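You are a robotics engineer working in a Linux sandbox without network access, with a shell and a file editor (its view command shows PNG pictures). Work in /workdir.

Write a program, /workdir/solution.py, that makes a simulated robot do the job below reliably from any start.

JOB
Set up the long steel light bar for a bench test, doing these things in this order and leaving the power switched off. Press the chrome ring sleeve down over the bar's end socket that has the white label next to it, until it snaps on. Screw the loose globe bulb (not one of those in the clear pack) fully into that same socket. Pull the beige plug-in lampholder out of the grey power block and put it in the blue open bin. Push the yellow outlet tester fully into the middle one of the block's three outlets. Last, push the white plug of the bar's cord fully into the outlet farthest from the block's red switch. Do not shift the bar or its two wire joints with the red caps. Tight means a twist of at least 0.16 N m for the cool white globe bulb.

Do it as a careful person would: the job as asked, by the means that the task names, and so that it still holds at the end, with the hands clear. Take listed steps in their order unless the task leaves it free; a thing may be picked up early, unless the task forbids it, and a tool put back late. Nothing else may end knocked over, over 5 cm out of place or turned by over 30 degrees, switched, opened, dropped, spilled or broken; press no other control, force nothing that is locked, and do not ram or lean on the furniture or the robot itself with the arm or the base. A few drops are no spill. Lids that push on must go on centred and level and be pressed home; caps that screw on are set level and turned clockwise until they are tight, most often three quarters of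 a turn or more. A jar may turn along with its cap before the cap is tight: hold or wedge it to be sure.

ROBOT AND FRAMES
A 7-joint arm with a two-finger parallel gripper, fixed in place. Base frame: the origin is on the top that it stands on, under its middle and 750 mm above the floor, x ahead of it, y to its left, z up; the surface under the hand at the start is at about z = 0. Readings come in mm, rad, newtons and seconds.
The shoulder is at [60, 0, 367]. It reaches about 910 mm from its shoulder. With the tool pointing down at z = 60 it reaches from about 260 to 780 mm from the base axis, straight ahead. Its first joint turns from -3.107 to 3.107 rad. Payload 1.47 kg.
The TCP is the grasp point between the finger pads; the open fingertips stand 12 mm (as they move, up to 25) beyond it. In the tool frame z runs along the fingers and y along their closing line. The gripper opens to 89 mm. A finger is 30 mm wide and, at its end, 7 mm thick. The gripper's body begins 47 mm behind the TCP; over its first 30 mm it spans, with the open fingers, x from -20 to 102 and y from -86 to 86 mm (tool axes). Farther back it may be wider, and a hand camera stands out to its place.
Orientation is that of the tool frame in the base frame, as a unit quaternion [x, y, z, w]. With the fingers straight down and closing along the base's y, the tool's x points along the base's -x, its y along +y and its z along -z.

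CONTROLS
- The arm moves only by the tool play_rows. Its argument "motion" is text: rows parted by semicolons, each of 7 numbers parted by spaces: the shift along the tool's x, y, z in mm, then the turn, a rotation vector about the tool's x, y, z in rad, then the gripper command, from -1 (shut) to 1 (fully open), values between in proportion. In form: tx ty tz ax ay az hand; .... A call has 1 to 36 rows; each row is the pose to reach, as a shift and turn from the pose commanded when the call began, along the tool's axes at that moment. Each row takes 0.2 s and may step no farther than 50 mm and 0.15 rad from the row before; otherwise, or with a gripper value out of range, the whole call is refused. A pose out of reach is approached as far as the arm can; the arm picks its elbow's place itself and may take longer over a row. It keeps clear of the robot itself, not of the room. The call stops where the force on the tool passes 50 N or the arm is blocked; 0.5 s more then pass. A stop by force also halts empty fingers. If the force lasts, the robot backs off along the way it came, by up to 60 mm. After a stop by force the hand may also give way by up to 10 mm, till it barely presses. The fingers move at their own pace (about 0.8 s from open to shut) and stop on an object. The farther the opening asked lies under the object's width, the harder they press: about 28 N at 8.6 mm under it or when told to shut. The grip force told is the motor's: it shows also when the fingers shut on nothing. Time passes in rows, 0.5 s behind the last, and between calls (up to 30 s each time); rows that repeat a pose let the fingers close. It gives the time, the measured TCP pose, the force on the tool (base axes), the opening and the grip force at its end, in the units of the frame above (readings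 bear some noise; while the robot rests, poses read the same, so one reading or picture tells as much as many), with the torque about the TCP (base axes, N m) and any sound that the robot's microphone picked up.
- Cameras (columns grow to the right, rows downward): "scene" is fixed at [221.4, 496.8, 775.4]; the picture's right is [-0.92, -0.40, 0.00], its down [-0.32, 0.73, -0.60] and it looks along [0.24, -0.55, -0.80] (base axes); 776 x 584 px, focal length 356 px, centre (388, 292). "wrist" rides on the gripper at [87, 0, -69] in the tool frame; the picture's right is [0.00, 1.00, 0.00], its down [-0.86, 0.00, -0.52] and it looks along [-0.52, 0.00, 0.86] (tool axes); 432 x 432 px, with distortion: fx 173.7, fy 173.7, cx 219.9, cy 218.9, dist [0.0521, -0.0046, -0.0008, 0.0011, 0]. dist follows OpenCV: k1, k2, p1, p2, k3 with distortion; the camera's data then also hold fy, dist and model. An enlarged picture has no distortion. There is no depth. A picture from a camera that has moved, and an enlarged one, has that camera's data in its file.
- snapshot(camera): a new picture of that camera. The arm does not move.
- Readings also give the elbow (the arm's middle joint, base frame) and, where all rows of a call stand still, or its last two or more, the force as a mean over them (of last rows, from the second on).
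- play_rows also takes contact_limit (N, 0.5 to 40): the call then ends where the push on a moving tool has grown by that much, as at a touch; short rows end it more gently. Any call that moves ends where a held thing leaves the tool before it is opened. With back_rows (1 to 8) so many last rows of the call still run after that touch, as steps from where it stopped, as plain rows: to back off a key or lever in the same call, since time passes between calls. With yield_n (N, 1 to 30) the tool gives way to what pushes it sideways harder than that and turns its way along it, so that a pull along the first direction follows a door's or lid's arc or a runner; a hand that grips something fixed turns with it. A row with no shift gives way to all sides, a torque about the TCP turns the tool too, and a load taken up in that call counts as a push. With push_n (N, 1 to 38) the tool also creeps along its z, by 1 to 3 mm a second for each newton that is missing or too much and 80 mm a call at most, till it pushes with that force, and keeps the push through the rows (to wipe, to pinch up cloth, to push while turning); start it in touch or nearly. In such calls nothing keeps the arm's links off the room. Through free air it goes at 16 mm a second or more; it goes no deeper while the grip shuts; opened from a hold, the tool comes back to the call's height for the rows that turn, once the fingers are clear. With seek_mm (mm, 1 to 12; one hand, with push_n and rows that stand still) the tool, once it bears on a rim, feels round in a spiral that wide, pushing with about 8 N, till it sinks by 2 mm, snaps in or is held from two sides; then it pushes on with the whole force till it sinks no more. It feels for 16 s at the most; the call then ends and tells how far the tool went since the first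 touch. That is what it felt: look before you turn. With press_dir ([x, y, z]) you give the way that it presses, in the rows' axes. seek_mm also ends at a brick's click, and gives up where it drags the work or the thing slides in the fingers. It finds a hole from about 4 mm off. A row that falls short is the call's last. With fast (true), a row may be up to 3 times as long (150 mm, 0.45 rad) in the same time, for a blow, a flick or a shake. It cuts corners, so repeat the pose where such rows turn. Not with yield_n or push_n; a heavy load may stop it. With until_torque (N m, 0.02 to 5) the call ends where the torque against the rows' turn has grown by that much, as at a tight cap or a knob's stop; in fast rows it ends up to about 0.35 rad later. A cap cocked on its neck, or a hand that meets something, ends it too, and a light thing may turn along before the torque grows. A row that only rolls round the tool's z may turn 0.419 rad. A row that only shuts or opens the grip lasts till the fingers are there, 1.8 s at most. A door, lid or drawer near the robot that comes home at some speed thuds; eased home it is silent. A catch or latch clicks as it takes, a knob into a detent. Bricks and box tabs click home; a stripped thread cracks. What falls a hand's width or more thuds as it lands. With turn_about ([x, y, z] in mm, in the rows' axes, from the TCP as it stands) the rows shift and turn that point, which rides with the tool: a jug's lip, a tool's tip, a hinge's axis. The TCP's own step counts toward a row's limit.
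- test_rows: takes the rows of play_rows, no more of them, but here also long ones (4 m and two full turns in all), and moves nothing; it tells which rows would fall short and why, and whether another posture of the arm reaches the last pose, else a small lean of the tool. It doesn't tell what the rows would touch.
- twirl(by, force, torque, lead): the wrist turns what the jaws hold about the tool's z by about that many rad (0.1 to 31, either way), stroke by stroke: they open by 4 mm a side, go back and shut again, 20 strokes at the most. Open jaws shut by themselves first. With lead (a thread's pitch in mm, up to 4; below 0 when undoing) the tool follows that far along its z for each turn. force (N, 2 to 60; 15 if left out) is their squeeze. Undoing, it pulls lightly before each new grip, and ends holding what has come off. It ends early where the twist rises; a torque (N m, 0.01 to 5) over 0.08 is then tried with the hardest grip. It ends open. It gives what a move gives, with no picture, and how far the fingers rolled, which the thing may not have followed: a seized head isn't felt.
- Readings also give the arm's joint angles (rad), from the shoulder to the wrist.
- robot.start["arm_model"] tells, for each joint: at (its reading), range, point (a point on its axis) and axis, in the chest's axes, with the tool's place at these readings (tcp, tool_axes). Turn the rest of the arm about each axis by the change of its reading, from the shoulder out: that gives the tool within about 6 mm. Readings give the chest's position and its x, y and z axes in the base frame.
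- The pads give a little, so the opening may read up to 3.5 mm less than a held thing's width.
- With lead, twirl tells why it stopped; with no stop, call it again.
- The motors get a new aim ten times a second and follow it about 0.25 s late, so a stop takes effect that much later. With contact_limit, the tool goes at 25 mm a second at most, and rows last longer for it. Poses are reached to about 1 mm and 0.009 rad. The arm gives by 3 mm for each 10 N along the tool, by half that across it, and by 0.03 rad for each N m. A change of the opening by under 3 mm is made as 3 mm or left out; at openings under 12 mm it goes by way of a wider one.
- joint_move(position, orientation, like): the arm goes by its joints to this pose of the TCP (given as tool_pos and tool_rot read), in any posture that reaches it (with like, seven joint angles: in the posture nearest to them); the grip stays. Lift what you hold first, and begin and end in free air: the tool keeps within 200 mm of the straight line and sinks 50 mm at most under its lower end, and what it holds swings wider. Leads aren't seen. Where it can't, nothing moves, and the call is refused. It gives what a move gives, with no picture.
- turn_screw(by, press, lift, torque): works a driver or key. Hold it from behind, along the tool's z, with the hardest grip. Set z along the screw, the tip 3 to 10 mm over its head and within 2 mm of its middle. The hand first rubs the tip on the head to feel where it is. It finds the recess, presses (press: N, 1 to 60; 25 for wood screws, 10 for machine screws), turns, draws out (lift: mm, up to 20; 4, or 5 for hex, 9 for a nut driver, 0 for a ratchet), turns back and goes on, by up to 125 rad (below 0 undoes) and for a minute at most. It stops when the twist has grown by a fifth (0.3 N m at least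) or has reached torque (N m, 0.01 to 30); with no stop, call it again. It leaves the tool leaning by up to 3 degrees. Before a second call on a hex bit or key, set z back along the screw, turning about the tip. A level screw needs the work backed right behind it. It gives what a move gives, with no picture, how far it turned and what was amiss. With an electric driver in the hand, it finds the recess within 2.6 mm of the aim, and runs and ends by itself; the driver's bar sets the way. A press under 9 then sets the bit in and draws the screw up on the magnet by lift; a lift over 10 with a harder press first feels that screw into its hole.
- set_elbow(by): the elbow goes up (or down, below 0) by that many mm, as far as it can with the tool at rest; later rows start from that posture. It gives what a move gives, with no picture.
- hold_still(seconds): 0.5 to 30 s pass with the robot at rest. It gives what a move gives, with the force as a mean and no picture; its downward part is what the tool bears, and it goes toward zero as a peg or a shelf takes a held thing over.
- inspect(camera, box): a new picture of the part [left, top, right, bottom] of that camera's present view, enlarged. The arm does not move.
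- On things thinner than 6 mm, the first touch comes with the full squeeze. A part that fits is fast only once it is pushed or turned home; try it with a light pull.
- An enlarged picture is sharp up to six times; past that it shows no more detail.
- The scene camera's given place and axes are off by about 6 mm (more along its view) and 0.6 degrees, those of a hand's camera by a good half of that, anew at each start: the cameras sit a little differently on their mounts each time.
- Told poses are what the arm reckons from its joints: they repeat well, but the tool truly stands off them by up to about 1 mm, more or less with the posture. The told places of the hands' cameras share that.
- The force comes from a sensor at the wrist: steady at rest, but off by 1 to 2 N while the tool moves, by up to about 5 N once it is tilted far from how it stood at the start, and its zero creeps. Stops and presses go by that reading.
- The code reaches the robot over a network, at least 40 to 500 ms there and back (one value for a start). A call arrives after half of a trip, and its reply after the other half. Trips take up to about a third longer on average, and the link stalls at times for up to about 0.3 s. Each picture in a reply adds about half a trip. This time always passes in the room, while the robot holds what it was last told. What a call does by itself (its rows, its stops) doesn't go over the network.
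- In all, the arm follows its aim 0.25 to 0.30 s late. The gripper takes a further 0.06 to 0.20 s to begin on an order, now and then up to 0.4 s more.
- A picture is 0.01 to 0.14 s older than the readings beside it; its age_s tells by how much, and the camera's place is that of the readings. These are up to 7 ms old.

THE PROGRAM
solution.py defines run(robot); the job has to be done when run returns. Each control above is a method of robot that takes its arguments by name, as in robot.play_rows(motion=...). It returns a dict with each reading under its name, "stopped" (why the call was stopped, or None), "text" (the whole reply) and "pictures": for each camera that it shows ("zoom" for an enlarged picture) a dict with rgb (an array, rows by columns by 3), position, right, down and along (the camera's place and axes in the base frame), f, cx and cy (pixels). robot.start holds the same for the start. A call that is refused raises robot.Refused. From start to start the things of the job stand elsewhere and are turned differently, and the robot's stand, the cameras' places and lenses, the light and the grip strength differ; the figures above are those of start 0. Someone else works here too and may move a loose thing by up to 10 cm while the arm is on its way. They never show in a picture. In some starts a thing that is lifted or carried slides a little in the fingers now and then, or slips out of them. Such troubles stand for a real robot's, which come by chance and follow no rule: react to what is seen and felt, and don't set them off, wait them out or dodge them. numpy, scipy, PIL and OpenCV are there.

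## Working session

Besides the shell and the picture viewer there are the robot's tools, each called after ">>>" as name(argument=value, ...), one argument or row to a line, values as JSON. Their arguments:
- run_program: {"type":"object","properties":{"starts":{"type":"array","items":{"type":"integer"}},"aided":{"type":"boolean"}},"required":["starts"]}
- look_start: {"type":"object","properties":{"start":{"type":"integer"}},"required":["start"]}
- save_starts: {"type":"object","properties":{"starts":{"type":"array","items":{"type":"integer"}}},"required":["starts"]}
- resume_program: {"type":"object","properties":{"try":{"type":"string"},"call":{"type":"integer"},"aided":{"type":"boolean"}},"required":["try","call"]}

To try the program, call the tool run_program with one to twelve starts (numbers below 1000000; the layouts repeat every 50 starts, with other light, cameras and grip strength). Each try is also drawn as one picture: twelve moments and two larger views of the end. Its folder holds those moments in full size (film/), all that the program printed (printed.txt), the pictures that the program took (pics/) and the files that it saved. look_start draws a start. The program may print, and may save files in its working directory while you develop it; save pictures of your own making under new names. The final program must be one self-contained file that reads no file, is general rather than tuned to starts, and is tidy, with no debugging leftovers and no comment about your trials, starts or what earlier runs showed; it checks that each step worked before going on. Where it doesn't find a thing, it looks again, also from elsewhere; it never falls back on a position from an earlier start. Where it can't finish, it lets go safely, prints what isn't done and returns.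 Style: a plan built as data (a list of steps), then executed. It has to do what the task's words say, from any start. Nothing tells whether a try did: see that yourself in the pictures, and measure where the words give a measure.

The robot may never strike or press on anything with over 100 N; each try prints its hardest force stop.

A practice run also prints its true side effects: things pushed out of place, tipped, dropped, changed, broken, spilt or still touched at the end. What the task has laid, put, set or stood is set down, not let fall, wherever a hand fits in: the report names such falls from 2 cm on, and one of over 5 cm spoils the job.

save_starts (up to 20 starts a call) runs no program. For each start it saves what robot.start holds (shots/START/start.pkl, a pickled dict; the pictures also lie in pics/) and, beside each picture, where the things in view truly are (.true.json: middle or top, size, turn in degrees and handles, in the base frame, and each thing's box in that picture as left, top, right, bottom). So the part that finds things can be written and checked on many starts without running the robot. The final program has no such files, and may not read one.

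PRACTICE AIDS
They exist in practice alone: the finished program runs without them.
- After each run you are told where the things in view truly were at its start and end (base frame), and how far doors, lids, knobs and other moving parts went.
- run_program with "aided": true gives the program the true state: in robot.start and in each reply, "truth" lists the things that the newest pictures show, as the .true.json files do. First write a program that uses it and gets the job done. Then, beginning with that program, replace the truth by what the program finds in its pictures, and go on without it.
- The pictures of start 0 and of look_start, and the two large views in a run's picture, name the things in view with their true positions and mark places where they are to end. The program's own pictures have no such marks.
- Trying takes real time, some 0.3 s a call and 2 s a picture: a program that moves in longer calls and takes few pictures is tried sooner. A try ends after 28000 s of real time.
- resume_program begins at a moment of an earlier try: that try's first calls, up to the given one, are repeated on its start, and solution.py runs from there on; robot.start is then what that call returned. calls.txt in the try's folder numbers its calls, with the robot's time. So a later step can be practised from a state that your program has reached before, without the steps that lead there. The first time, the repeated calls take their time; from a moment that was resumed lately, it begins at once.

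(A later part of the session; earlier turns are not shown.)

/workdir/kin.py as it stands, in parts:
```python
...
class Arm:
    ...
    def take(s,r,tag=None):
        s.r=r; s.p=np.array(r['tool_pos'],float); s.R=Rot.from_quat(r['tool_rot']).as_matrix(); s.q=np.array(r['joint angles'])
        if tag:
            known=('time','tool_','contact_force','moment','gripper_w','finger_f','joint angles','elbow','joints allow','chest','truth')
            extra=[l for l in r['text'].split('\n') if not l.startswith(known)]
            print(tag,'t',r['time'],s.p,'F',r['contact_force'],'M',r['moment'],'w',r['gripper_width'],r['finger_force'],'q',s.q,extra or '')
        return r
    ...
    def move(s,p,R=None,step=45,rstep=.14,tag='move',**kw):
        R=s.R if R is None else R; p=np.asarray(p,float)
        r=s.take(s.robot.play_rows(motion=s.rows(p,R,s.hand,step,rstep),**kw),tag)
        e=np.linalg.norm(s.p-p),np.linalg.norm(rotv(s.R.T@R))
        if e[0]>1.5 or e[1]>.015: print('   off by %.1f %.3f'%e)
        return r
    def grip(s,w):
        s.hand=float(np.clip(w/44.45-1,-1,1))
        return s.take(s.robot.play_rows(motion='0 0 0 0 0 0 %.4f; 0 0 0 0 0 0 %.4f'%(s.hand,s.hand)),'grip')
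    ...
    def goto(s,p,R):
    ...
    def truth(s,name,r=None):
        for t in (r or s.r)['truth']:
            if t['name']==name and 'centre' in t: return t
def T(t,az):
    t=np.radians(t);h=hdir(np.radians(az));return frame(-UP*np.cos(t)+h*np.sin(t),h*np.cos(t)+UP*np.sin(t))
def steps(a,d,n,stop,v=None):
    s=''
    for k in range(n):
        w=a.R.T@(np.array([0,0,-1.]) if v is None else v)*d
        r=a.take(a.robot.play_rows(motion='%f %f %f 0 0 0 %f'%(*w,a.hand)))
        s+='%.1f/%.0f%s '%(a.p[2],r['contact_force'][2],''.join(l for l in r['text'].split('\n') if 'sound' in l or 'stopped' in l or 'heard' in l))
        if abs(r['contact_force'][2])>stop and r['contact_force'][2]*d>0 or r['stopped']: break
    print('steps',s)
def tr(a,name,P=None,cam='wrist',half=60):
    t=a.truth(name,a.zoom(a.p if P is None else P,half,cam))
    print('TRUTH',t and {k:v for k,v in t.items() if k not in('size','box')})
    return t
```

>>> run_program(
  starts=[0,1,8],
  aided=true,
)

```text
start 0: the program ran to its end; ended at 40 s after 36 calls; force stops 0; side effects: none; picture: runs/010_start0/film.png
truly, at the start (base frame, mm): fourth lampholder middle [279.0, 203.0, 17.0], turned to 0.0 degrees (shut -2.0, open 2.0); plug-in lampholder middle [240.0, -295.0, 53.0], turned -90.0 degrees; parts bin top [442.0, -271.0, 4.0], turned -6.0 degrees; outlet tester middle [328.0, -91.0, 14.0], turned -107.0 degrees; middle bench outlet middle [240.0, -245.0, 31.0], turned -90.0 degrees; extension cord plug middle [71.0, 320.0, 8.0], turned -91.0 degrees; left bench outlet middle [240.0, -195.0, 31.0], turned -90.0 degrees; test button middle [250.0, -334.0, 42.0], slid to -0.0 (shut 0.0, open 3.0); battery cap middle [325.0, -177.0, 10.0], turned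 99.0 degrees; voltage pen middle [335.0, -250.0, 9.0], turned 99.0 degrees; reset button middle [230.0, -334.0, 42.0], slid to -0.0 (shut 0.0, open 3.0); parts bin middle [442.0, -271.0, 38.0], turned -6.0 degrees; power block switch middle [240.0, -392.0, 44.0], turned to -12.0 degrees (shut -12.0, open 12.0); dimmer knob middle [240.0, -463.0, 47.0], turned to 135.0 degrees (shut -135.0, open 135.0); cool white globe bulb middle [440.0, 50.0, 50.0], turned -90.0 degrees; cross screwdriver middle [345.0, -475.0, 15.0], turned -84.0 degrees
truly, at the end (base frame, mm): fourth lampholder middle [278.0, 203.0, 17.0], turned to -0.0 degrees (shut -2.0, open 2.0); parts bin top [442.0, -271.0, 4.0], turned -6.0 degrees; outlet tester middle [328.0, -91.0, 14.0], turned -107.0 degrees; extension cord plug middle [71.0, 320.0, 8.0], turned -91.0 degrees; chrome socket sleeve middle [278.0, 203.0, 17.0], turned -92.0 degrees; mounting crossbar middle [375.0, 209.0, 1.0], turned -111.0 degrees; extension cord middle [169.0, 252.0, 5.0]; split cord end middle [188.0, 288.0, 2.0], turned -90.0 degrees; third lampholder middle [264.0, 347.0, 17.0], turned to 0.0 degrees (shut -2.0, open 2.0); black lead middle [250.0, 362.0, 34.0]; white lead middle [244.0, 366.0, 30.0]; neutral cord tail middle [181.0, 335.0, 3.0]; live cord tail middle [197.0, 351.0, 3.0]; vanity light bar middle [256.0, 419.0, 10.0], turned -84.0 degrees; cool white globe bulb middle [440.0, 50.0, 50.0], turned -90.0 degrees; wire nut middle [168.0, 395.0, 7.0], turned -153.0 degrees
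truly, parts that move: fourth lampholder turns from -2 (shut) to 2 (open) degrees: 0 at the start, 0 to 0 on the way, -0 at the end; test button slides from 0 (shut) to 3 (open) mm: -0 at the start, -0 to -0 on the way, -0 at the end; reset button slides from 0 (shut) to 3 (open) mm: -0 at the start, -0 to -0 on the way, -0 at the end; power block switch turns from -12 (shut) to 12 (open) degrees: -12 at the start, -12 to -12 on the way, -12 at the end; dimmer knob turns from -135 (shut) to 135 (open) degrees: 135 at the start, 135 to 135 on the way, 135 at the end; third lampholder turns from -2 (shut) to 2 (open) degrees: 0 at the start, 0 to 0 on the way, 0 at the end
goto t 3.4 [447.4 277.6 149.9] F [-0.1, 0.2, -0.2] M [-0.03, 0.01, 0.01] w 88.9 0.0 q [ 0.61  0.3   0.01  2.22 -0.01  0.62  0.1 ] 
   wanted [447.5 277.  150. ] [ 0.62  0.31 -0.    2.22  0.    0.62  0.1 ] rot err 0.0047
grip t 4.8 [447.2 277.1 149.5] F [-0.1, 0.2, -0.1] M [-0.03, 0.0, 0.02] w 69.8 0.0 q [ 0.61  0.3   0.02  2.22 -0.01  0.62  0.1 ] ['mean force: [0.02, 0.26, -0.1]']
move t 6.2 [447.6 276.2  32.5] F [0.1, 0.3, 0.1] M [-0.03, 0.02, 0.01] w 69.8 0.0 q [ 0.6   0.62  0.01  2.18 -0.02  0.34  0.11] 
grip t 8.2 [447.7 276.3  32.8] F [0.0, 0.1, -0.1] M [-0.02, 0.01, 0.0] w 49.5 28.1 q [ 0.6   0.61  0.01  2.18 -0.02  0.34  0.11] ['mean force: [0.02, 0.2, 0.0]']
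move t 9.4 [447.6 278.  119.5] F [-0.3, 0.2, -0.4] M [-0.04, -0.03, 0.0] w 49.5 27.8 q [ 0.6   0.38  0.02  2.22 -0.02  0.54  0.11] 
goto t 11.0 [278.6 202.6 110.2] F [0.1, 0.1, -0.4] M [-0.01, 0.03, 0.01] w 49.5 27.4 q [ 0.66 -0.02  0.09  2.86  0.01  0.3   0.22] 
   wanted [279. 203. 110.] [ 0.75 -0.02 -0.    2.86 -0.    0.3   0.22] rot err 0.0051
move t 11.8 [278.8 202.6  79.3] F [-0.2, 0.3, -0.4] M [-0.06, -0.01, 0.01] w 49.5 27.9 q [ 0.66  0.13  0.07  2.85 -0.06  0.17  0.26] 
move t 13.3 [279.8 203.6  60.4] F [-0.7, -0.7, -0.2] M [-0.06, -0.05, 0.01] w 49.5 27.8 q [ 0.74  0.22  0.    2.83 -0.01  0.09  0.23] 
steps 59.2/-0 58.2/-0 57.2/0 56.1/-0 56.2/0 55.2/1 54.7/10 54.2/16 53.3/6 52.0/24 50.8/15 49.4/23 48.4/13 47.6/2 46.7/0 45.5/22 44.5/21 43.6/10 42.3/23 41.8/1 40.9/13 40.1/18 39.7/1 38.9/19 38.5/8 
TRUTH {'name': 'chrome socket sleeve', 'centre': [278.0, 203.0, 34.0], 'yaw': -93.0, 'tilt': 0, 'foot_top_z': [23.0, 45.0]}
grip t 39.1 [279.7 204.   39.4] F [-0.2, 0.0, -0.2] M [0.0, -0.01, 0.0] w 60.1 0.0 q [ 0.74  0.33  0.    2.81 -0.01  0.01  0.23] ['mean force: [-0.24, 0.2, 0.49]']
TRUTH {'name': 'chrome socket sleeve', 'centre': [278.0, 203.0, 17.0], 'yaw': -92.0, 'tilt': 7, 'foot_top_z': [1.0, 32.0]}

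start 1: the program ran to its end; ended at 40 s after 36 calls; force stops 0; side effects: none; picture: runs/010_start1/film.png
truly, at the start (base frame, mm): fourth lampholder middle [279.0, 203.0, 17.0], turned to 0.0 degrees (shut -2.0, open 2.0); plug-in lampholder middle [240.0, -295.0, 53.0], turned -90.0 degrees; parts bin top [466.0, -394.0, 4.0], turned 175.0 degrees; outlet tester middle [328.0, -91.0, 14.0], turned -107.0 degrees; middle bench outlet middle [240.0, -245.0, 31.0], turned -90.0 degrees; extension cord plug middle [71.0, 320.0, 8.0], turned -91.0 degrees; left bench outlet middle [240.0, -195.0, 31.0], turned -90.0 degrees; cool white globe bulb middle [440.0, 50.0, 50.0], turned -90.0 degrees; packed mirror middle [623.0, 357.0, 280.0], turned -90.0 degrees; parts dish middle [590.0, -205.0, 21.0], turned -90.0 degrees; mounting crossbar middle [375.0, 209.0, 1.0], turned -111.0 degrees
truly, at the end (base frame, mm): fourth lampholder middle [279.0, 203.0, 17.0], turned to -0.3 degrees (shut -2.0, open 2.0); parts bin top [466.0, -394.0, 4.0], turned 175.0 degrees; extension cord plug middle [71.0, 320.0, 8.0], turned -91.0 degrees; chrome socket sleeve middle [279.0, 203.0, 33.0], turned -90.0 degrees; mounting crossbar middle [375.0, 209.0, 1.0], turned -111.0 degrees; extension cord middle [169.0, 252.0, 5.0]; split cord end middle [188.0, 288.0, 2.0], turned -90.0 degrees; third lampholder middle [264.0, 347.0, 17.0], turned to -0.0 degrees (shut -2.0, open 2.0); black lead middle [251.0, 362.0, 34.0]; white lead middle [244.0, 366.0, 30.0]; neutral cord tail middle [181.0, 335.0, 3.0]; live cord tail middle [197.0, 351.0, 3.0]; vanity light bar middle [257.0, 419.0, 10.0], turned -84.0 degrees; cool white globe bulb middle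 [440.0, 50.0, 50.0], turned -90.0 degrees; wire nut middle [168.0, 395.0, 7.0], turned -152.0 degrees; black wire splice middle [187.0, 412.0, 7.0], turned -127.0 degrees
truly, parts that move: fourth lampholder turns from -2 (shut) to 2 (open) degrees: 0 at the start, -0.3 to 0 on the way, -0.3 at the end; third lampholder turns from -2 (shut) to 2 (open) degrees: 0 at the start, 0 to 0 on the way, -0 at the end
goto t 3.8 [447.4 277.  149.8] F [-0.2, -0.4, 0.1] M [0.06, -0.02, 0.0] w 88.9 0.0 q [ 0.61  0.3   0.01  2.22 -0.01  0.62  0.1 ] 
   wanted [447.5 277.  150. ] [ 0.62  0.31 -0.    2.22 -0.    0.62  0.1 ] rot err 0.0033
grip t 5.3 [447.4 277.1 150. ] F [-0.1, -0.3, 0.0] M [0.04, -0.01, 0.0] w 69.9 0.0 q [ 0.61  0.3   0.01  2.22 -0.01  0.62  0.1 ] ['mean force: [-0.14, -0.35, 0.03]']
move t 6.8 [447.  276.7  31.5] F [0.2, -0.2, 0.3] M [0.03, 0.04, 0.0] w 69.9 0.1 q [ 0.61  0.62  0.01  2.19 -0.02  0.34  0.11] 
grip t 8.9 [447.4 276.7  32.3] F [0.2, -0.3, 0.4] M [0.04, 0.03, 0.0] w 49.8 28.0 q [ 0.61  0.62  0.01  2.19 -0.02  0.34  0.11] ['mean force: [0.21, -0.31, 0.29]']
move t 10.0 [446. 277. 119.] F [-0.3, -0.3, -0.2] M [0.03, -0.02, 0.02] w 49.8 27.6 q [ 0.6   0.38  0.02  2.23 -0.02  0.54  0.11] 
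   off by 1.8 0.003
goto t 11.7 [278.6 203.3 109.9] F [-0.1, -0.4, -0.1] M [0.06, -0.02, 0.0] w 49.8 28.1 q [ 0.67 -0.02  0.08  2.86  0.    0.3   0.23] 
   wanted [279. 203. 110.] [ 0.75 -0.02 -0.    2.86 -0.    0.3   0.22] rot err 0.0040
move t 12.6 [279.3 202.9  79.9] F [-0.2, -0.6, 0.2] M [0.08, -0.02, 0.0] w 49.8 28.1 q [ 0.67  0.12  0.07  2.85 -0.06  0.17  0.27] 
move t 14.2 [279.1 202.9  60.2] F [-0.2, 0.0, 0.0] M [0.01, -0.05, 0.0] w 49.8 28.3 q [ 0.74  0.22  0.    2.84 -0.01  0.08  0.23] 
steps 59.2/-0 57.9/0 57.0/0 55.8/0 54.9/1 54.8/3 54.8/3 54.8/6 54.6/9 53.7/10heard: snap 53.7/13 53.7/16 52.9/17 52.0/17 51.2/18 50.3/18 49.7/18 48.7/18 47.9/19 47.2/19 45.8/20 45.8/20 43.6/18 43.6/20 42.4/20 
TRUTH {'name': 'chrome socket sleeve', 'centre': [279.0, 203.0, 33.0], 'yaw': -90.0, 'tilt': 0, 'foot_top_z': [22.0, 44.0]}
grip t 39.8 [280.2 203.8  42.4] F [0.1, -0.8, 0.1] M [0.11, 0.01, 0.0] w 60.4 0.1 q [ 0.75  0.31 -0.01  2.81 -0.02  0.01  0.23] ['mean force: [-0.01, -0.64, 0.21]']
TRUTH {'name': 'chrome socket sleeve', 'centre': [279.0, 203.0, 33.0], 'yaw': -90.0, 'tilt': 0, 'foot_top_z': [22.0, 44.0]}

start 8: the program ran to its end; ended at 37 s after 36 calls; force stops 0; side effects: none; picture: runs/010_start8/film.png
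truly, at the start (base frame, mm): fourth lampholder middle [279.0, 253.0, 17.0], turned to 0.0 degrees (shut -2.0, open 2.0); plug-in lampholder middle [240.0, -245.0, 53.0], turned -90.0 degrees; parts bin top [449.0, -215.0, 4.0], turned 179.0 degrees; outlet tester middle [328.0, -41.0, 14.0], turned -107.0 degrees; middle bench outlet middle [240.0, -195.0, 31.0], turned -90.0 degrees; extension cord plug middle [71.0, 370.0, 8.0], turned -91.0 degrees; left bench outlet middle [240.0, -145.0, 31.0], turned -90.0 degrees; cool white globe bulb middle [440.0, 100.0, 50.0], turned -90.0 degrees; battery cap middle [325.0, -127.0, 10.0], turned 99.0 degrees; parts dish middle [590.0, -155.0, 21.0], turned -90.0 degrees; parts bin middle [449.0, -215.0, 38.0], turned 179.0 degrees; mounting crossbar middle [375.0, 259.0, 1.0], turned -111.0 degrees; voltage pen middle [335.0, -200.0, 9.0], turned 99.0 degrees; voltage pen button middle [338.0, -214.0, 20.0], slid to -0.0 (shut 0.0, open 2.0); chrome socket sleeve middle [448.0, 327.0, 11.0], turned -90.0 degrees; packed mirror middle [623.0, 407.0, 280.0], turned -90.0 degrees
truly, at the end (base frame, mm): fourth lampholder middle [280.0, 253.0, 17.0], turned to -0.0 degrees (shut -2.0, open 2.0); plug-in lampholder middle [240.0, -245.0, 53.0], turned -90.0 degrees; parts bin top [449.0, -215.0, 4.0], turned 179.0 degrees; middle bench outlet middle [240.0, -195.0, 31.0], turned -90.0 degrees; extension cord plug middle [71.0, 370.0, 8.0], turned -91.0 degrees; chrome socket sleeve middle [279.0, 253.0, 17.0], turned -93.0 degrees; mounting crossbar middle [375.0, 259.0, 1.0], turned -111.0 degrees; extension cord middle [169.0, 302.0, 5.0]; split cord end middle [188.0, 338.0, 2.0], turned -90.0 degrees; third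 lampholder middle [265.0, 397.0, 17.0], turned to 0.0 degrees (shut -2.0, open 2.0); black lead middle [251.0, 412.0, 34.0]; white lead middle [244.0, 416.0, 30.0]; neutral cord tail middle [181.0, 385.0, 3.0]; live cord tail middle [197.0, 401.0, 3.0]; white wire splice middle [173.0, 435.0, 7.0], turned -152.0 degrees; vanity light bar middle [257.0, 469.0, 10.0], turned -84.0 degrees
truly, parts that move: fourth lampholder turns from -2 (shut) to 2 (open) degrees: 0 at the start, 0 to 0 on the way, -0 at the end; voltage pen button slides from 0 (shut) to 2 (open) mm: -0 at the start, -0 to -0 on the way, -0 at the end; third lampholder turns from -2 (shut) to 2 (open) degrees: 0 at the start, 0 to 0 on the way, 0 at the end
goto t 3.9 [447.8 326.8 149.7] F [0.2, -0.3, -0.1] M [0.03, 0.03, -0.01] w 88.9 0.1 q [0.7  0.39 0.   2.09 0.   0.66 0.18] 
   wanted [447.5 327.  150. ] [0.7  0.39 0.   2.09 0.   0.66 0.18] rot err 0.0041
grip t 5.3 [447.8 326.7 149.7] F [-0.1, -0.3, -0.1] M [0.04, -0.02, -0.01] w 70.0 0.0 q [0.7  0.39 0.   2.09 0.   0.66 0.18] ['mean force: [0.02, -0.24, -0.01]']
move t 6.7 [447.1 326.5  31.9] F [0.2, 0.1, 0.3] M [-0.01, 0.02, 0.01] w 70.0 0.0 q [ 0.69  0.68  0.01  2.06 -0.01  0.41  0.18] 
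grip t 8.8 [447.  327.   32.3] F [0.3, -0.2, 0.1] M [0.02, 0.03, 0.01] w 49.7 27.8 q [ 0.7   0.67  0.01  2.06 -0.01  0.41  0.18] ['mean force: [0.14, -0.11, -0.03]']
move t 10.0 [447.3 327.  120.3] F [-0.5, -0.4, -0.4] M [0.06, -0.07, 0.0] w 49.7 28.2 q [ 0.69  0.45  0.01  2.1  -0.01  0.59  0.18] 
goto t 11.5 [278.5 253.  110.4] F [0.2, 0.0, -0.7] M [0.0, 0.04, 0.01] w 49.7 27.9 q [ 0.79  0.07  0.07  2.74 -0.01  0.33  0.34] 
   wanted [279. 253. 110.] [0.86 0.07 0.   2.74 0.   0.33 0.33] rot err 0.0041
move t 12.3 [279.4 253.5  80. ] F [0.0, -0.1, -0.1] M [0.02, 0.01, 0.01] w 49.7 27.4 q [ 0.79  0.2   0.06  2.73 -0.05  0.22  0.37] 
move t 14.0 [279.3 252.4  59.5] F [-0.2, -0.3, 0.0] M [0.05, -0.02, 0.0] w 49.7 27.5 q [ 0.8   0.28  0.04  2.71 -0.07  0.14  0.38] 
steps 58.2/-0 57.3/0 56.0/0 55.5/-0 55.0/-0 54.8/3 54.8/5 54.8/8 54.7/11 54.8/14 54.1/15 53.4/17 53.4/20 53.3/22 50.7/17 50.7/19 50.6/22 50.5/25 45.0/16 45.1/14 45.0/16 45.0/19 44.9/22 44.9/25 40.8/16 
TRUTH {'name': 'chrome socket sleeve', 'centre': [279.0, 253.0, 34.0], 'yaw': -94.0, 'tilt': 0, 'foot_top_z': [22.0, 45.0]}
grip t 36.3 [280.5 254.   41. ] F [-0.1, -0.2, 0.0] M [0.02, -0.02, 0.01] w 59.8 0.0 q [ 0.82  0.36  0.02  2.69 -0.08  0.08  0.39] ['mean force: [-0.28, -0.1, 0.46]']
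TRUTH {'name': 'chrome socket sleeve', 'centre': [279.0, 253.0, 17.0], 'yaw': -93.0, 'tilt': 7, 'foot_top_z': [1.0, 32.0]}
```

```bash
cd /workdir; cat >> kin.py <<'E'
_log=open('log.txt','w')
def print(*a):
    _log.write(' '.join(str(x) for x in a)+'\n'); _log.flush()
E
cat kin.py > solution.py; cat >> solution.py <<'E'
def run(robot):
    a=Arm(robot); out={}
    o=np.array(a.truth('middle bench outlet')['centre'])-[240,-245,31]
    S=np.array([279,203,0.])+o; 
    R=T(0,30); N='chrome socket sleeve'
    a.goto(o+[447.5,277,150],R)
    a.grip(70)
    a.move(o+[447.5,277,32])
    a.grip(0)
    a.move(o+[447.5,277,120])
    a.goto(S+[0,0,110],R)
    a.move(S+[0,0,80]); z=58
    for dx,dy in [(0,0),(-1,0),(0,-1),(-1,-1),(1,0),(0,1),(-2,0),(0,-2),(-1,1)]:
        a.move(S+[dx,dy,z+1],R,step=5,tag=None); a.move(S+[dx,dy,z],R,step=5,tag=None)
        s='%s %s: '%((dx,dy),a.p-S); z0=None
        for k in range(14):
            r=a.take(robot.play_rows(motion='0 0 1 0 0 0 -1;0 0 1 0 0 0 -1;0 0 1 0 0 0 -1'))
            F=r['contact_force']
            s+='%.1f/%s '%(a.p[2],F)
            if F[2]>2 and z0 is None: z0=a.p[2]
            if 'snap' in r['text']: print(s,'SNAP'); return
            if F[2]>19 or z0 and a.p[2]<z0-2: break
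        print(s, r['moment'])
        z=a.p[2]+3
        a.take(robot.play_rows(motion='0 0 -5 0 0 0 -1;0 0 -10 0 0 0 -1'))
E
```

```text
(no output)
```

>>> run_program(
  starts=[0],
  aided=true,
)

```text
start 0: the program ran to its end; ended at 120 s after 93 calls; force stops 0; side effects: sleeve is still touched; picture: runs/011_start0/film.png
truly, at the start (base frame, mm): fourth lampholder middle [279.0, 203.0, 17.0], turned to 0.0 degrees (shut -2.0, open 2.0); plug-in lampholder middle [240.0, -295.0, 53.0], turned -90.0 degrees; parts bin top [442.0, -271.0, 4.0], turned -6.0 degrees; outlet tester middle [328.0, -91.0, 14.0], turned -107.0 degrees; middle bench outlet middle [240.0, -245.0, 31.0], turned -90.0 degrees; extension cord plug middle [71.0, 320.0, 8.0], turned -91.0 degrees; left bench outlet middle [240.0, -195.0, 31.0], turned -90.0 degrees; test button middle [250.0, -334.0, 42.0], slid to -0.0 (shut 0.0, open 3.0); battery cap middle [325.0, -177.0, 10.0], turned 99.0 degrees; voltage pen middle [335.0, -250.0, 9.0], turned 99.0 degrees; reset button middle [230.0, -334.0, 42.0], slid to -0.0 (shut 0.0, open 3.0); parts bin middle [442.0, -271.0, 38.0], turned -6.0 degrees; power block switch middle [240.0, -392.0, 44.0], turned to -12.0 degrees (shut -12.0, open 12.0); dimmer knob middle [240.0, -463.0, 47.0], turned to 135.0 degrees (shut -135.0, open 135.0); cool white globe bulb middle [440.0, 50.0, 50.0], turned -90.0 degrees; cross screwdriver middle [345.0, -475.0, 15.0], turned -84.0 degrees
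truly, at the end (base frame, mm): fourth lampholder middle [276.0, 203.0, 17.0], turned to -0.0 degrees (shut -2.0, open 2.0); parts bin top [442.0, -271.0, 4.0], turned -6.0 degrees; outlet tester middle [328.0, -91.0, 14.0], turned -107.0 degrees; extension cord plug middle [71.0, 320.0, 8.0], turned -90.0 degrees; chrome socket sleeve middle [276.0, 203.0, 37.0], turned -93.0 degrees; mounting crossbar middle [375.0, 209.0, 1.0], turned -111.0 degrees; extension cord middle [169.0, 252.0, 5.0]; split cord end middle [188.0, 288.0, 2.0], turned -90.0 degrees; third lampholder middle [262.0, 347.0, 17.0], turned to -0.0 degrees (shut -2.0, open 2.0); black lead middle [250.0, 362.0, 34.0]; white lead middle [243.0, 366.0, 30.0]; neutral cord tail middle [181.0, 335.0, 3.0]; live cord tail middle [197.0, 351.0, 3.0]; vanity light bar middle [256.0, 419.0, 10.0], turned -85.0 degrees; wire nut middle [168.0, 395.0, 7.0], turned -153.0 degrees; cool white globe bulb middle [440.0, 50.0, 50.0], turned -90.0 degrees
truly, parts that move: fourth lampholder turns from -2 (shut) to 2 (open) degrees: 0 at the start, 0 to 0 on the way, -0 at the end; test button slides from 0 (shut) to 3 (open) mm: -0 at the start, -0 to -0 on the way, -0 at the end; reset button slides from 0 (shut) to 3 (open) mm: -0 at the start, -0 to -0 on the way, -0 at the end; power block switch turns from -12 (shut) to 12 (open) degrees: -12 at the start, -12 to -12 on the way, -12 at the end; dimmer knob turns from -135 (shut) to 135 (open) degrees: 135 at the start, 135 to 135 on the way, 135 at the end; third lampholder turns from -2 (shut) to 2 (open) degrees: 0 at the start, 0 to 0 on the way, -0 at the end
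```

```bash
cd /workdir; tail -n +10 $(ls -d runs/* | tail -1)/log.txt | cut -c1-600
```

```text
(0, 0) [-1.2 -0.4 57.7]: 56.4/[-0.1, 0.1, 0.0] 55.4/[-0.2, 0.3, -0.3] 55.1/[0.0, 0.2, 4.0] 54.3/[-2.7, -2.3, 13.3] 53.5/[0.1, 0.7, 1.0] 52.4/[0.1, 0.7, 1.3]  [-0.06, -0.04, 0.01]
(-1, 0) [-1.1  0.3 55.1]: 55.2/[0.0, 0.3, -0.3] 53.4/[0.1, 0.0, -0.2] 52.3/[-0.1, -0.4, -0.2] 51.8/[-1.5, -1.1, 7.8] 51.8/[0.4, 0.6, 1.1] 50.8/[0.7, 0.2, 1.9] 49.2/[0.4, 0.6, 3.3]  [-0.11, -0.03, 0.0]
(0, -1) [-0.5 -1.2 52.5]: 51.2/[0.1, 0.0, -0.3] 50.4/[-0.2, 0.2, -0.1] 49.0/[0.4, 0.3, -0.2] 48.8/[-0.2, 0.2, 3.6] 48.0/[-3.1, -3.0, 22.6]  [-0.15, 0.07, 0.01]
(-1, -1) [-1.5 -1.3 51.1]: 50.1/[-0.1, 0.5, -0.7] 48.9/[0.0, -0.1, -0.8] 48.2/[-0.5, 0.0, -0.3] 48.0/[-1.2, -0.7, 10.1] 47.7/[0.6, 0.4, 1.0] 46.6/[-3.3, -3.3, 20.5]  [-0.06, 0.02, 0.0]
(1, 0) [ 1.5  1.2 49.5]: 48.4/[-0.5, 0.2, -0.1] 47.6/[0.0, 0.4, 0.1] 47.0/[-0.3, -0.2, 0.7] 46.8/[-1.0, -0.9, 7.0] 46.5/[-0.3, 0.3, 6.6] 45.2/[-1.1, -0.9, 14.8] 43.9/[-2.6, -2.5, 22.3]  [-0.11, 0.04, 0.01]
(0, 1) [ 0.   1.7 46.7]: 45.8/[-0.8, 0.0, 0.2] 44.6/[-0.7, 0.5, -0.2] 44.1/[-0.8, -0.3, 5.0] 44.6/[-0.9, -0.7, 1.2] 44.1/[0.6, 0.5, 1.5] 42.9/[0.5, 0.4, 0.8] 41.0/[-2.7, -3.0, 22.0]  [-0.13, 0.1, 0.01]
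   off by 1.9 0.007
(-2, 0) [-2.8 -1.  43.7]: 41.6/[-0.1, 1.2, -0.6] 41.2/[-0.3, -0.2, 0.2] 41.1/[-0.2, -0.3, 1.6] 41.0/[0.2, 0.2, 1.4] 39.4/[-2.9, -2.8, 20.6]  [-0.05, 0.05, 0.0]
   off by 1.7 0.005
(0, -2) [ 0.  -1.9 42.3]: 40.4/[-0.4, 0.1, -0.4] 39.6/[0.0, 0.0, 0.7] 39.5/[-0.2, 0.0, 5.3] 38.9/[-1.5, -1.4, 15.5] 38.4/[0.6, 0.8, 0.9] 37.0/[0.3, 0.9, 4.6]  [-0.07, 0.0, 0.0]
(-1, 1) [-1.1  1.6 40.3]: 39.1/[-0.4, -1.2, 0.1] 38.0/[-0.2, -0.6, -0.3] 37.0/[-0.1, -0.1, -0.4] 36.8/[-0.1, -0.8, 2.0] 36.7/[-1.3, -1.3, 6.2] 36.7/[-1.3, -1.2, 6.2] 36.6/[-1.6, -3.5, 10.1] 36.6/[-1.9, -3.9, 12.8] 36.6/[-2.8, -4.7, 15.9] 36.5/[-3.2, -5.3, 19.1]  [-0.06, 0.03, 0.02]
```

```bash
cd /workdir; cat kin.py > solution.py; cat >> solution.py <<'E'
def run(robot):
    a=Arm(robot); out={}
    o=np.array(a.truth('middle bench outlet')['centre'])-[240,-245,31]
    S=np.array([279,203,0.])+o; 
    R=T(0,30); N='chrome socket sleeve'
    a.goto(o+[447.5,277,150],R)
    a.grip(70)
    a.move(o+[447.5,277,36])
    a.grip(0)
    a.move(o+[447.5,277,120])
    a.goto(S+[0,0,110],R)
    a.move(S+[0,0,80]); a.move(S+[0,0,62],step=5)
    s='RES %s %s '%(a.p-S,a.r['finger_force'])
    for k in range(22):
        r=a.take(robot.play_rows(motion='0 0 1 0 0 0 -1'))
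        F=r['contact_force']
        if F[2]>1 or k>8: s+='%.1f/%.0f '%(a.p[2],F[2])
        if 'snap' in r['text']: s+='SNAP'; break
    print(s); tr(a,N)
E
```

```text
(no output)
```

>>> run_program(
  starts=[50,100,51,3,5],
  aided=true,
)

```text
start 50: the program ran to its end; ended at 33 s after 31 calls; force stops 1, the hardest at 50 N; side effects: sleeve is still touched; picture: runs/012_start50/film.png
truly, at the start (base frame, mm): fourth lampholder middle [279.0, 203.0, 17.0], turned to 0.0 degrees (shut -2.0, open 2.0); plug-in lampholder middle [240.0, -295.0, 53.0], turned -90.0 degrees; parts bin top [442.0, -271.0, 4.0], turned -6.0 degrees; outlet tester middle [328.0, -91.0, 14.0], turned -107.0 degrees; middle bench outlet middle [240.0, -245.0, 31.0], turned -90.0 degrees; extension cord plug middle [71.0, 320.0, 8.0], turned -91.0 degrees; left bench outlet middle [240.0, -195.0, 31.0], turned -90.0 degrees; test button middle [250.0, -334.0, 42.0], slid to -0.0 (shut 0.0, open 3.0); power block switch middle [240.0, -392.0, 44.0], turned to -12.0 degrees (shut -12.0, open 12.0); reset button middle [230.0, -334.0, 42.0], slid to -0.0 (shut 0.0, open 3.0); dimmer knob middle [240.0, -463.0, 47.0], turned to 135.0 degrees (shut -135.0, open 135.0); parts bin middle [442.0, -271.0, 38.0], turned -6.0 degrees; cross screwdriver middle [345.0, -475.0, 15.0], turned -84.0 degrees; voltage pen middle [335.0, -250.0, 9.0], turned 99.0 degrees; battery cap middle [324.0, -177.0, 10.0], turned 99.0 degrees; pliers middle [183.0, -499.0, 8.0], turned 88.0 degrees
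truly, at the end (base frame, mm): fourth lampholder middle [279.0, 203.0, 17.0], turned to -0.0 degrees (shut -2.0, open 2.0); parts bin top [442.0, -271.0, 4.0], turned -6.0 degrees; outlet tester middle [328.0, -91.0, 14.0], turned -107.0 degrees; extension cord plug middle [71.0, 320.0, 8.0], turned -91.0 degrees; chrome socket sleeve middle [280.0, 203.0, 34.0], turned -26.0 degrees; mounting crossbar middle [375.0, 209.0, 1.0], turned -111.0 degrees; extension cord middle [169.0, 252.0, 5.0]; split cord end middle [188.0, 288.0, 2.0], turned -90.0 degrees; third lampholder middle [264.0, 347.0, 17.0], turned to 0.0 degrees (shut -2.0, open 2.0); black lead middle [251.0, 362.0, 34.0]; white lead middle [244.0, 366.0, 30.0]; neutral cord tail middle [181.0, 335.0, 3.0]; live cord tail middle [197.0, 351.0, 3.0]; vanity light bar middle [257.0, 419.0, 10.0], turned -84.0 degrees; cool white globe bulb middle [440.0, 50.0, 50.0], turned -90.0 degrees; wire nut middle [168.0, 395.0, 7.0], turned -152.0 degrees
truly, parts that move: fourth lampholder turns from -2 (shut) to 2 (open) degrees: 0 at the start, 0 to 0 on the way, -0 at the end; test button slides from 0 (shut) to 3 (open) mm: -0 at the start, -0 to -0 on the way, -0 at the end; power block switch turns from -12 (shut) to 12 (open) degrees: -12 at the start, -12 to -12 on the way, -12 at the end; reset button slides from 0 (shut) to 3 (open) mm: -0 at the start, -0 to -0 on the way, -0 at the end; dimmer knob turns from -135 (shut) to 135 (open) degrees: 135 at the start, 135 to 135 on the way, 135 at the end; third lampholder turns from -2 (shut) to 2 (open) degrees: 0 at the start, 0 to 0 on the way, 0 at the end

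start 100: the program ran to its end; ended at 23 s after 18 calls; force stops 1, the hardest at 53 N; side effects: mirror was pushed out of place; sleeve is still touched; picture: runs/012_start100/film.png
truly, at the start (base frame, mm): fourth lampholder middle [279.0, 203.0, 17.0], turned to 0.0 degrees (shut -2.0, open 2.0); plug-in lampholder middle [240.0, -295.0, 53.0], turned -90.0 degrees; parts bin top [442.0, -271.0, 4.0], turned -6.0 degrees; outlet tester middle [328.0, -91.0, 14.0], turned -107.0 degrees; middle bench outlet middle [240.0, -245.0, 31.0], turned -90.0 degrees; extension cord plug middle [71.0, 320.0, 8.0], turned -91.0 degrees; left bench outlet middle [240.0, -195.0, 31.0], turned -90.0 degrees; power block switch middle [240.0, -392.0, 44.0], turned to -12.0 degrees (shut -12.0, open 12.0); test button middle [250.0, -334.0, 42.0], slid to -0.0 (shut 0.0, open 3.0); dimmer knob middle [240.0, -463.0, 47.0], turned to 135.0 degrees (shut -135.0, open 135.0); reset button middle [230.0, -334.0, 42.0], slid to -0.0 (shut 0.0, open 3.0); cross screwdriver middle [345.0, -475.0, 15.0], turned -84.0 degrees; voltage pen button middle [338.0, -264.0, 20.0], slid to -0.0 (shut 0.0, open 2.0); parts bin middle [442.0, -271.0, 38.0], turned -6.0 degrees; voltage pen middle [335.0, -250.0, 9.0], turned 99.0 degrees; pliers middle [183.0, -499.0, 8.0], turned 88.0 degrees
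truly, at the end (base frame, mm): fourth lampholder middle [280.0, 203.0, 17.0], turned to -0.0 degrees (shut -2.0, open 2.0); plug-in lampholder middle [240.0, -295.0, 53.0], turned -90.0 degrees; outlet tester middle [328.0, -91.0, 14.0], turned -107.0 degrees; middle bench outlet middle [240.0, -245.0, 31.0], turned -90.0 degrees; extension cord plug middle [71.0, 320.0, 8.0], turned -91.0 degrees; left bench outlet middle [240.0, -195.0, 31.0], turned -90.0 degrees; chrome socket sleeve middle [280.0, 203.0, 33.0], turned -3.0 degrees; mounting crossbar middle [375.0, 209.0, 1.0], turned -111.0 degrees; extension cord middle [169.0, 252.0, 5.0]; split cord end middle [188.0, 288.0, 2.0], turned -90.0 degrees; third lampholder middle [265.0, 348.0, 17.0], turned to -0.0 degrees (shut -2.0, open 2.0); black lead middle [251.0, 362.0, 34.0]; white lead middle [244.0, 366.0, 30.0]; neutral cord tail middle [181.0, 335.0, 3.0]; live cord tail middle [197.0, 351.0, 3.0]; cool white globe bulb middle [440.0, 50.0, 50.0], turned -90.0 degrees
truly, parts that move: fourth lampholder turns from -2 (shut) to 2 (open) degrees: 0 at the start, 0 to 0 on the way, -0 at the end; power block switch turns from -12 (shut) to 12 (open) degrees: -12 at the start, -12 to -12 on the way, -12 at the end; test button slides from 0 (shut) to 3 (open) mm: -0 at the start, -0 to -0 on the way, -0 at the end; dimmer knob turns from -135 (shut) to 135 (open) degrees: 135 at the start, 135 to 135 on the way, 135 at the end; reset button slides from 0 (shut) to 3 (open) mm: -0 at the start, -0 to -0 on the way, -0 at the end; voltage pen button slides from 0 (shut) to 2 (open) mm: -0 at the start, -0 to -0 on the way, -0 at the end; third lampholder turns from -2 (shut) to 2 (open) degrees: 0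 at the start, 0 to 0 on the way, -0 at the end

start 51: the program ran to its end; ended at 25 s after 18 calls; force stops 0; side effects: sleeve is still touched; picture: runs/012_start51/film.png
truly, at the start (base frame, mm): fourth lampholder middle [279.0, 203.0, 17.0], turned to 0.0 degrees (shut -2.0, open 2.0); plug-in lampholder middle [240.0, -295.0, 53.0], turned -90.0 degrees; parts bin top [466.0, -394.0, 4.0], turned 175.0 degrees; outlet tester middle [328.0, -91.0, 14.0], turned -107.0 degrees; middle bench outlet middle [240.0, -245.0, 31.0], turned -90.0 degrees; extension cord plug middle [71.0, 320.0, 8.0], turned -91.0 degrees; left bench outlet middle [240.0, -195.0, 31.0], turned -90.0 degrees; packed mirror middle [623.0, 357.0, 280.0], turned -90.0 degrees; cool white globe bulb middle [440.0, 50.0, 50.0], turned -90.0 degrees; chrome socket sleeve middle [448.0, 277.0, 11.0], turned -90.0 degrees; mounting crossbar middle [375.0, 209.0, 1.0], turned -111.0 degrees; desk lamp shade middle [382.0, 556.0, 403.0], turned to -0.0 degrees (shut 0.0, open 30.0); black lead middle [251.0, 362.0, 34.0]; third lampholder middle [264.0, 347.0, 17.0], turned to 0.0 degrees (shut -2.0, open 2.0); white lead middle [244.0, 366.0, 30.0]; desk lamp button middle [377.0, 579.0, 463.0], slid to -0.0 (shut 0.0, open 4.0)
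truly, at the end (base frame, mm): fourth lampholder middle [279.0, 203.0, 17.0], turned to -0.0 degrees (shut -2.0, open 2.0); parts bin top [466.0, -394.0, 4.0], turned 175.0 degrees; extension cord plug middle [71.0, 320.0, 8.0], turned -91.0 degrees; chrome socket sleeve middle [279.0, 203.0, 33.0], turned -90.0 degrees; mounting crossbar middle [375.0, 209.0, 1.0], turned -111.0 degrees; extension cord middle [169.0, 252.0, 5.0]; split cord end middle [188.0, 288.0, 2.0], turned -90.0 degrees; third lampholder middle [264.0, 347.0, 17.0], turned to -0.0 degrees (shut -2.0, open 2.0); black lead middle [251.0, 362.0, 34.0]; white lead middle [244.0, 366.0, 30.0]; neutral cord tail middle [181.0, 335.0, 3.0]; live cord tail middle [197.0, 351.0, 3.0]; cool white globe bulb middle [440.0, 50.0, 50.0], turned -90.0 degrees; vanity light bar middle [257.0, 419.0, 10.0], turned -84.0 degrees; wire nut middle [168.0, 395.0, 7.0], turned -152.0 degrees; black wire splice middle [187.0, 412.0, 7.0], turned -127.0 degrees
truly, parts that move: fourth lampholder turns from -2 (shut) to 2 (open) degrees: 0 at the start, 0 to 0 on the way, -0 at the end; desk lamp shade turns from 0 (shut) to 30 (open) degrees: -0 at the start, -0 to -0 on the way, -0 at the end; third lampholder turns from -2 (shut) to 2 (open) degrees: 0 at the start, 0 to 0 on the way, -0 at the end; desk lamp button slides from 0 (shut) to 4 (open) mm: -0 at the start, -0 to -0 on the way, -0 at the end

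start 3: the program ran to its end; ended at 26 s after 22 calls; force stops 1, the hardest at 50 N; side effects: sleeve is still touched; picture: runs/012_start3/film.png
truly, at the start (base frame, mm): fourth lampholder middle [279.0, 203.0, 17.0], turned to 0.0 degrees (shut -2.0, open 2.0); plug-in lampholder middle [240.0, -295.0, 53.0], turned -90.0 degrees; parts bin top [472.0, -422.0, 4.0], turned 176.0 degrees; outlet tester middle [328.0, -91.0, 14.0], turned -107.0 degrees; middle bench outlet middle [240.0, -245.0, 31.0], turned -90.0 degrees; extension cord plug middle [71.0, 320.0, 8.0], turned -91.0 degrees; left bench outlet middle [240.0, -195.0, 31.0], turned -90.0 degrees; test button middle [250.0, -334.0, 42.0], slid to -0.0 (shut 0.0, open 3.0); power block switch middle [240.0, -392.0, 44.0], turned to -12.0 degrees (shut -12.0, open 12.0); reset button middle [230.0, -334.0, 42.0], slid to -0.0 (shut 0.0, open 3.0); dimmer knob middle [240.0, -463.0, 47.0], turned to 135.0 degrees (shut -135.0, open 135.0); parts bin middle [472.0, -422.0, 38.0], turned 176.0 degrees; voltage pen middle [335.0, -250.0, 9.0], turned 99.0 degrees; cross screwdriver middle [345.0, -475.0, 15.0], turned -84.0 degrees; battery cap middle [324.0, -177.0, 10.0], turned 99.0 degrees; pliers middle [183.0, -499.0, 8.0], turned 88.0 degrees
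truly, at the end (base frame, mm): fourth lampholder middle [279.0, 203.0, 17.0], turned to -0.0 degrees (shut -2.0, open 2.0); plug-in lampholder middle [240.0, -295.0, 53.0], turned -90.0 degrees; parts bin top [472.0, -422.0, 4.0], turned 176.0 degrees; outlet tester middle [328.0, -91.0, 14.0], turned -107.0 degrees; extension cord plug middle [71.0, 320.0, 8.0], turned -91.0 degrees; chrome socket sleeve middle [279.0, 203.0, 33.0], turned -25.0 degrees; mounting crossbar middle [375.0, 209.0, 1.0], turned -111.0 degrees; extension cord middle [169.0, 252.0, 5.0]; split cord end middle [188.0, 288.0, 2.0], turned -90.0 degrees; third lampholder middle [264.0, 347.0, 17.0], turned to -0.0 degrees (shut -2.0, open 2.0); black lead middle [251.0, 362.0, 34.0]; white lead middle [244.0, 366.0, 30.0]; neutral cord tail middle [181.0, 335.0, 3.0]; live cord tail middle [197.0, 351.0, 3.0]; cool white globe bulb middle [440.0, 50.0, 50.0], turned -90.0 degrees; vanity light bar middle [257.0, 420.0, 10.0], turned -84.0 degrees
truly, parts that move: fourth lampholder turns from -2 (shut) to 2 (open) degrees: 0 at the start, 0 to 0 on the way, -0 at the end; test button slides from 0 (shut) to 3 (open) mm: -0 at the start, -0 to -0 on the way, -0 at the end; power block switch turns from -12 (shut) to 12 (open) degrees: -12 at the start, -12 to -12 on the way, -12 at the end; reset button slides from 0 (shut) to 3 (open) mm: -0 at the start, -0 to -0 on the way, -0 at the end; dimmer knob turns from -135 (shut) to 135 (open) degrees: 135 at the start, 135 to 135 on the way, 135 at the end; third lampholder turns from -2 (shut) to 2 (open) degrees: 0 at the start, 0 to 0 on the way, -0 at the end

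start 5: the program ran to its end; ended at 27 s after 26 calls; force stops 0; side effects: sleeve is still touched; picture: runs/012_start5/film.png
truly, at the start (base frame, mm): fourth lampholder middle [279.0, 203.0, 17.0], turned to 0.0 degrees (shut -2.0, open 2.0); plug-in lampholder middle [240.0, -295.0, 53.0], turned -90.0 degrees; parts bin top [466.0, -406.0, 4.0], turned -8.0 degrees; outlet tester middle [328.0, -91.0, 14.0], turned -107.0 degrees; middle bench outlet middle [240.0, -245.0, 31.0], turned -90.0 degrees; extension cord plug middle [71.0, 320.0, 8.0], turned -91.0 degrees; left bench outlet middle [240.0, -195.0, 31.0], turned -90.0 degrees; voltage pen middle [335.0, -250.0, 9.0], turned 99.0 degrees; test button middle [250.0, -334.0, 42.0], slid to -0.0 (shut 0.0, open 3.0); parts bin middle [466.0, -406.0, 38.0], turned -8.0 degrees; reset button middle [230.0, -334.0, 42.0], slid to -0.0 (shut 0.0, open 3.0); battery cap middle [324.0, -177.0, 10.0], turned 99.0 degrees; power block switch middle [240.0, -392.0, 44.0], turned to -12.0 degrees (shut -12.0, open 12.0); parts dish middle [590.0, -205.0, 21.0], turned -90.0 degrees; cross screwdriver middle [345.0, -475.0, 15.0], turned -84.0 degrees; dimmer knob middle [240.0, -463.0, 47.0], turned to 135.0 degrees (shut -135.0, open 135.0)
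truly, at the end (base frame, mm): fourth lampholder middle [279.0, 203.0, 17.0], turned to -0.0 degrees (shut -2.0, open 2.0); plug-in lampholder middle [240.0, -295.0, 53.0], turned -90.0 degrees; outlet tester middle [328.0, -91.0, 14.0], turned -107.0 degrees; middle bench outlet middle [240.0, -245.0, 31.0], turned -90.0 degrees; extension cord plug middle [71.0, 320.0, 8.0], turned -91.0 degrees; left bench outlet middle [240.0, -195.0, 31.0], turned -90.0 degrees; chrome socket sleeve middle [279.0, 203.0, 33.0], turned -94.0 degrees; mounting crossbar middle [375.0, 209.0, 1.0], turned -111.0 degrees; extension cord middle [169.0, 252.0, 5.0]; split cord end middle [188.0, 288.0, 2.0], turned -90.0 degrees; third lampholder middle [264.0, 347.0, 17.0], turned to -0.0 degrees (shut -2.0, open 2.0); black lead middle [251.0, 362.0, 34.0]; white lead middle [244.0, 366.0, 30.0]; neutral cord tail middle [181.0, 335.0, 3.0]; live cord tail middle [197.0, 351.0, 3.0]; cool white globe bulb middle [440.0, 50.0, 50.0], turned -90.0 degrees
truly, parts that move: fourth lampholder turns from -2 (shut) to 2 (open) degrees: 0 at the start, 0 to 0 on the way, -0 at the end; test button slides from 0 (shut) to 3 (open) mm: -0 at the start, -0 to -0 on the way, -0 at the end; reset button slides from 0 (shut) to 3 (open) mm: -0 at the start, -0 to -0 on the way, -0 at the end; power block switch turns from -12 (shut) to 12 (open) degrees: -12 at the start, -12 to -12 on the way, -12 at the end; dimmer knob turns from -135 (shut) to 135 (open) degrees: 135 at the start, 135 to 135 on the way, 135 at the end; third lampholder turns from -2 (shut) to 2 (open) degrees: 0 at the start, 0 to 0 on the way, -0 at the end
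```

```bash
cd /workdir; grep -E 'RES|TRUTH' runs/012*/log.txt | cut -c1-400
```

```text
runs/012_start100/log.txt:RES [ 0.2 -0.4 62. ] 27.0 57.3/2 57.1/5 57.1/9 56.1/10 SNAP
runs/012_start100/log.txt:TRUTH {'name': 'chrome socket sleeve', 'centre': [280.0, 203.0, 33.0], 'yaw': -3.0, 'tilt': 0, 'foot_top_z': [21.0, 44.0]}
runs/012_start3/log.txt:RES [ 0.6  0.3 62.4] 27.9 58.8/2 58.8/3 58.6/6 58.6/9 58.4/12 58.3/15 58.2/18 57.4/19 57.3/20 56.1/21 SNAP
runs/012_start3/log.txt:TRUTH {'name': 'chrome socket sleeve', 'centre': [279.0, 203.0, 33.0], 'yaw': -25.0, 'tilt': 0, 'foot_top_z': [21.0, 44.0]}
runs/012_start5/log.txt:RES [ 0.3  0.1 61.7] 27.5 58.5/7 58.2/14 58.1/3 57.7/6 57.4/13 57.1/5 56.5/16 56.4/20 56.4/20 56.0/22 53.1/18 53.1/20 53.0/23 52.1/23 SNAP
runs/012_start5/log.txt:TRUTH {'name': 'chrome socket sleeve', 'centre': [279.0, 203.0, 33.0], 'yaw': -94.0, 'tilt': 0, 'foot_top_z': [21.0, 44.0]}
runs/012_start50/log.txt:RES [ 0.3  0.1 61.6] 27.8 60.0/3 59.9/7 59.9/9 59.8/13 59.7/15 58.9/16 58.5/17 57.3/16 56.8/16 55.7/16 54.1/16 53.6/16 52.9/17 51.6/17 51.4/16 49.8/17 49.7/20 49.7/23 46.9/18 46.9/20 
runs/012_start50/log.txt:TRUTH {'name': 'chrome socket sleeve', 'centre': [280.0, 203.0, 34.0], 'yaw': -26.0, 'tilt': 0, 'foot_top_z': [22.0, 45.0]}
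runs/012_start51/log.txt:RES [ 0.6  0.6 62. ] 28.0 58.6/2 58.5/6 58.4/10 58.3/12 57.5/13 SNAP
runs/012_start51/log.txt:TRUTH {'name': 'chrome socket sleeve', 'centre': [279.0, 203.0, 33.0], 'yaw': -90.0, 'tilt': 0, 'foot_top_z': [22.0, 44.0]}
```

```bash
cd /workdir; grep -n 'stopped' runs/012_start{50,100,3}/log.txt | cut -c1-260; cat kin.py > solution.py; cat >> solution.py <<'E'
def run(robot):
    a=Arm(robot); out={}
    o=np.array(a.truth('middle bench outlet')['centre'])-[240,-245,31]
    S=np.array([279,203,0.])+o; 
    R=T(0,30); N='chrome socket sleeve'
    a.goto(o+[447.5,277,150],R)
    a.grip(70)
    a.move(o+[447.5,277,32])
    a.grip(0)
    a.move(o+[447.5,277,120])
    a.goto(S+[0,0,110],R)
    a.move(S+[0,0,80])
    for back,w in ((0.5,46),(1.5,52),(3,60)):
        a.move(S+[0,0,a.p[2]-15],step=5)
        a.move(S+[0,0,45],step=1,contact_limit=1.5)
        a.move(a.p+[0,0,back]); a.take(robot.hold_still(seconds=1),'still'); tr(a,N)
        a.grip(w); a.grip(54); t=tr(a,N)
        if t['centre'][2]>25:
            a.move(S+[0,0,75],step=5); a.grip(42); a.move(S+[0,0,70],step=3); steps(a,1,22,42); tr(a,N); return
        a.grip(62); a.move(S+[0,0,37]); a.grip(0); a.move(S+[0,0,85]); tr(a,N)
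E
```

```text
runs/012_start50/log.txt:1:goto t 2.5 [539.4  52.6 225.2] F [-1.0, -0.6, 1.1] M [0.01, -0.16, -0.12] w 88.8 0.0 q [ 0.08  0.17  0.03  2.14 -0.01  0.83  0.83] ['stops so far: 1, the hardest at 50 N', 'stopped: the force on the tool passed its limit at 50 N (the
runs/012_start100/log.txt:1:goto t 2.4 [553.6 -39.9 206.9] F [0.1, 1.8, -0.1] M [-0.18, -0.02, 0.03] w 88.9 0.1 q [-0.04  0.23 -0.05  2.12  0.05  0.78  0.91] ['stops so far: 1, the hardest at 53 N', 'stopped: the force on the tool passed its limit at 53 N (the
runs/012_start3/log.txt:1:goto t 2.5 [530.5  74.3 199.2] F [0.3, 0.0, 0.4] M [0.0, 0.01, 0.01] w 88.7 0.1 q [ 0.14  0.2   0.02  2.19 -0.02  0.76  0.8 ] ['stops so far: 1, the hardest at 50 N', 'stopped: the force on the tool passed its limit at 50 N (the readi
```

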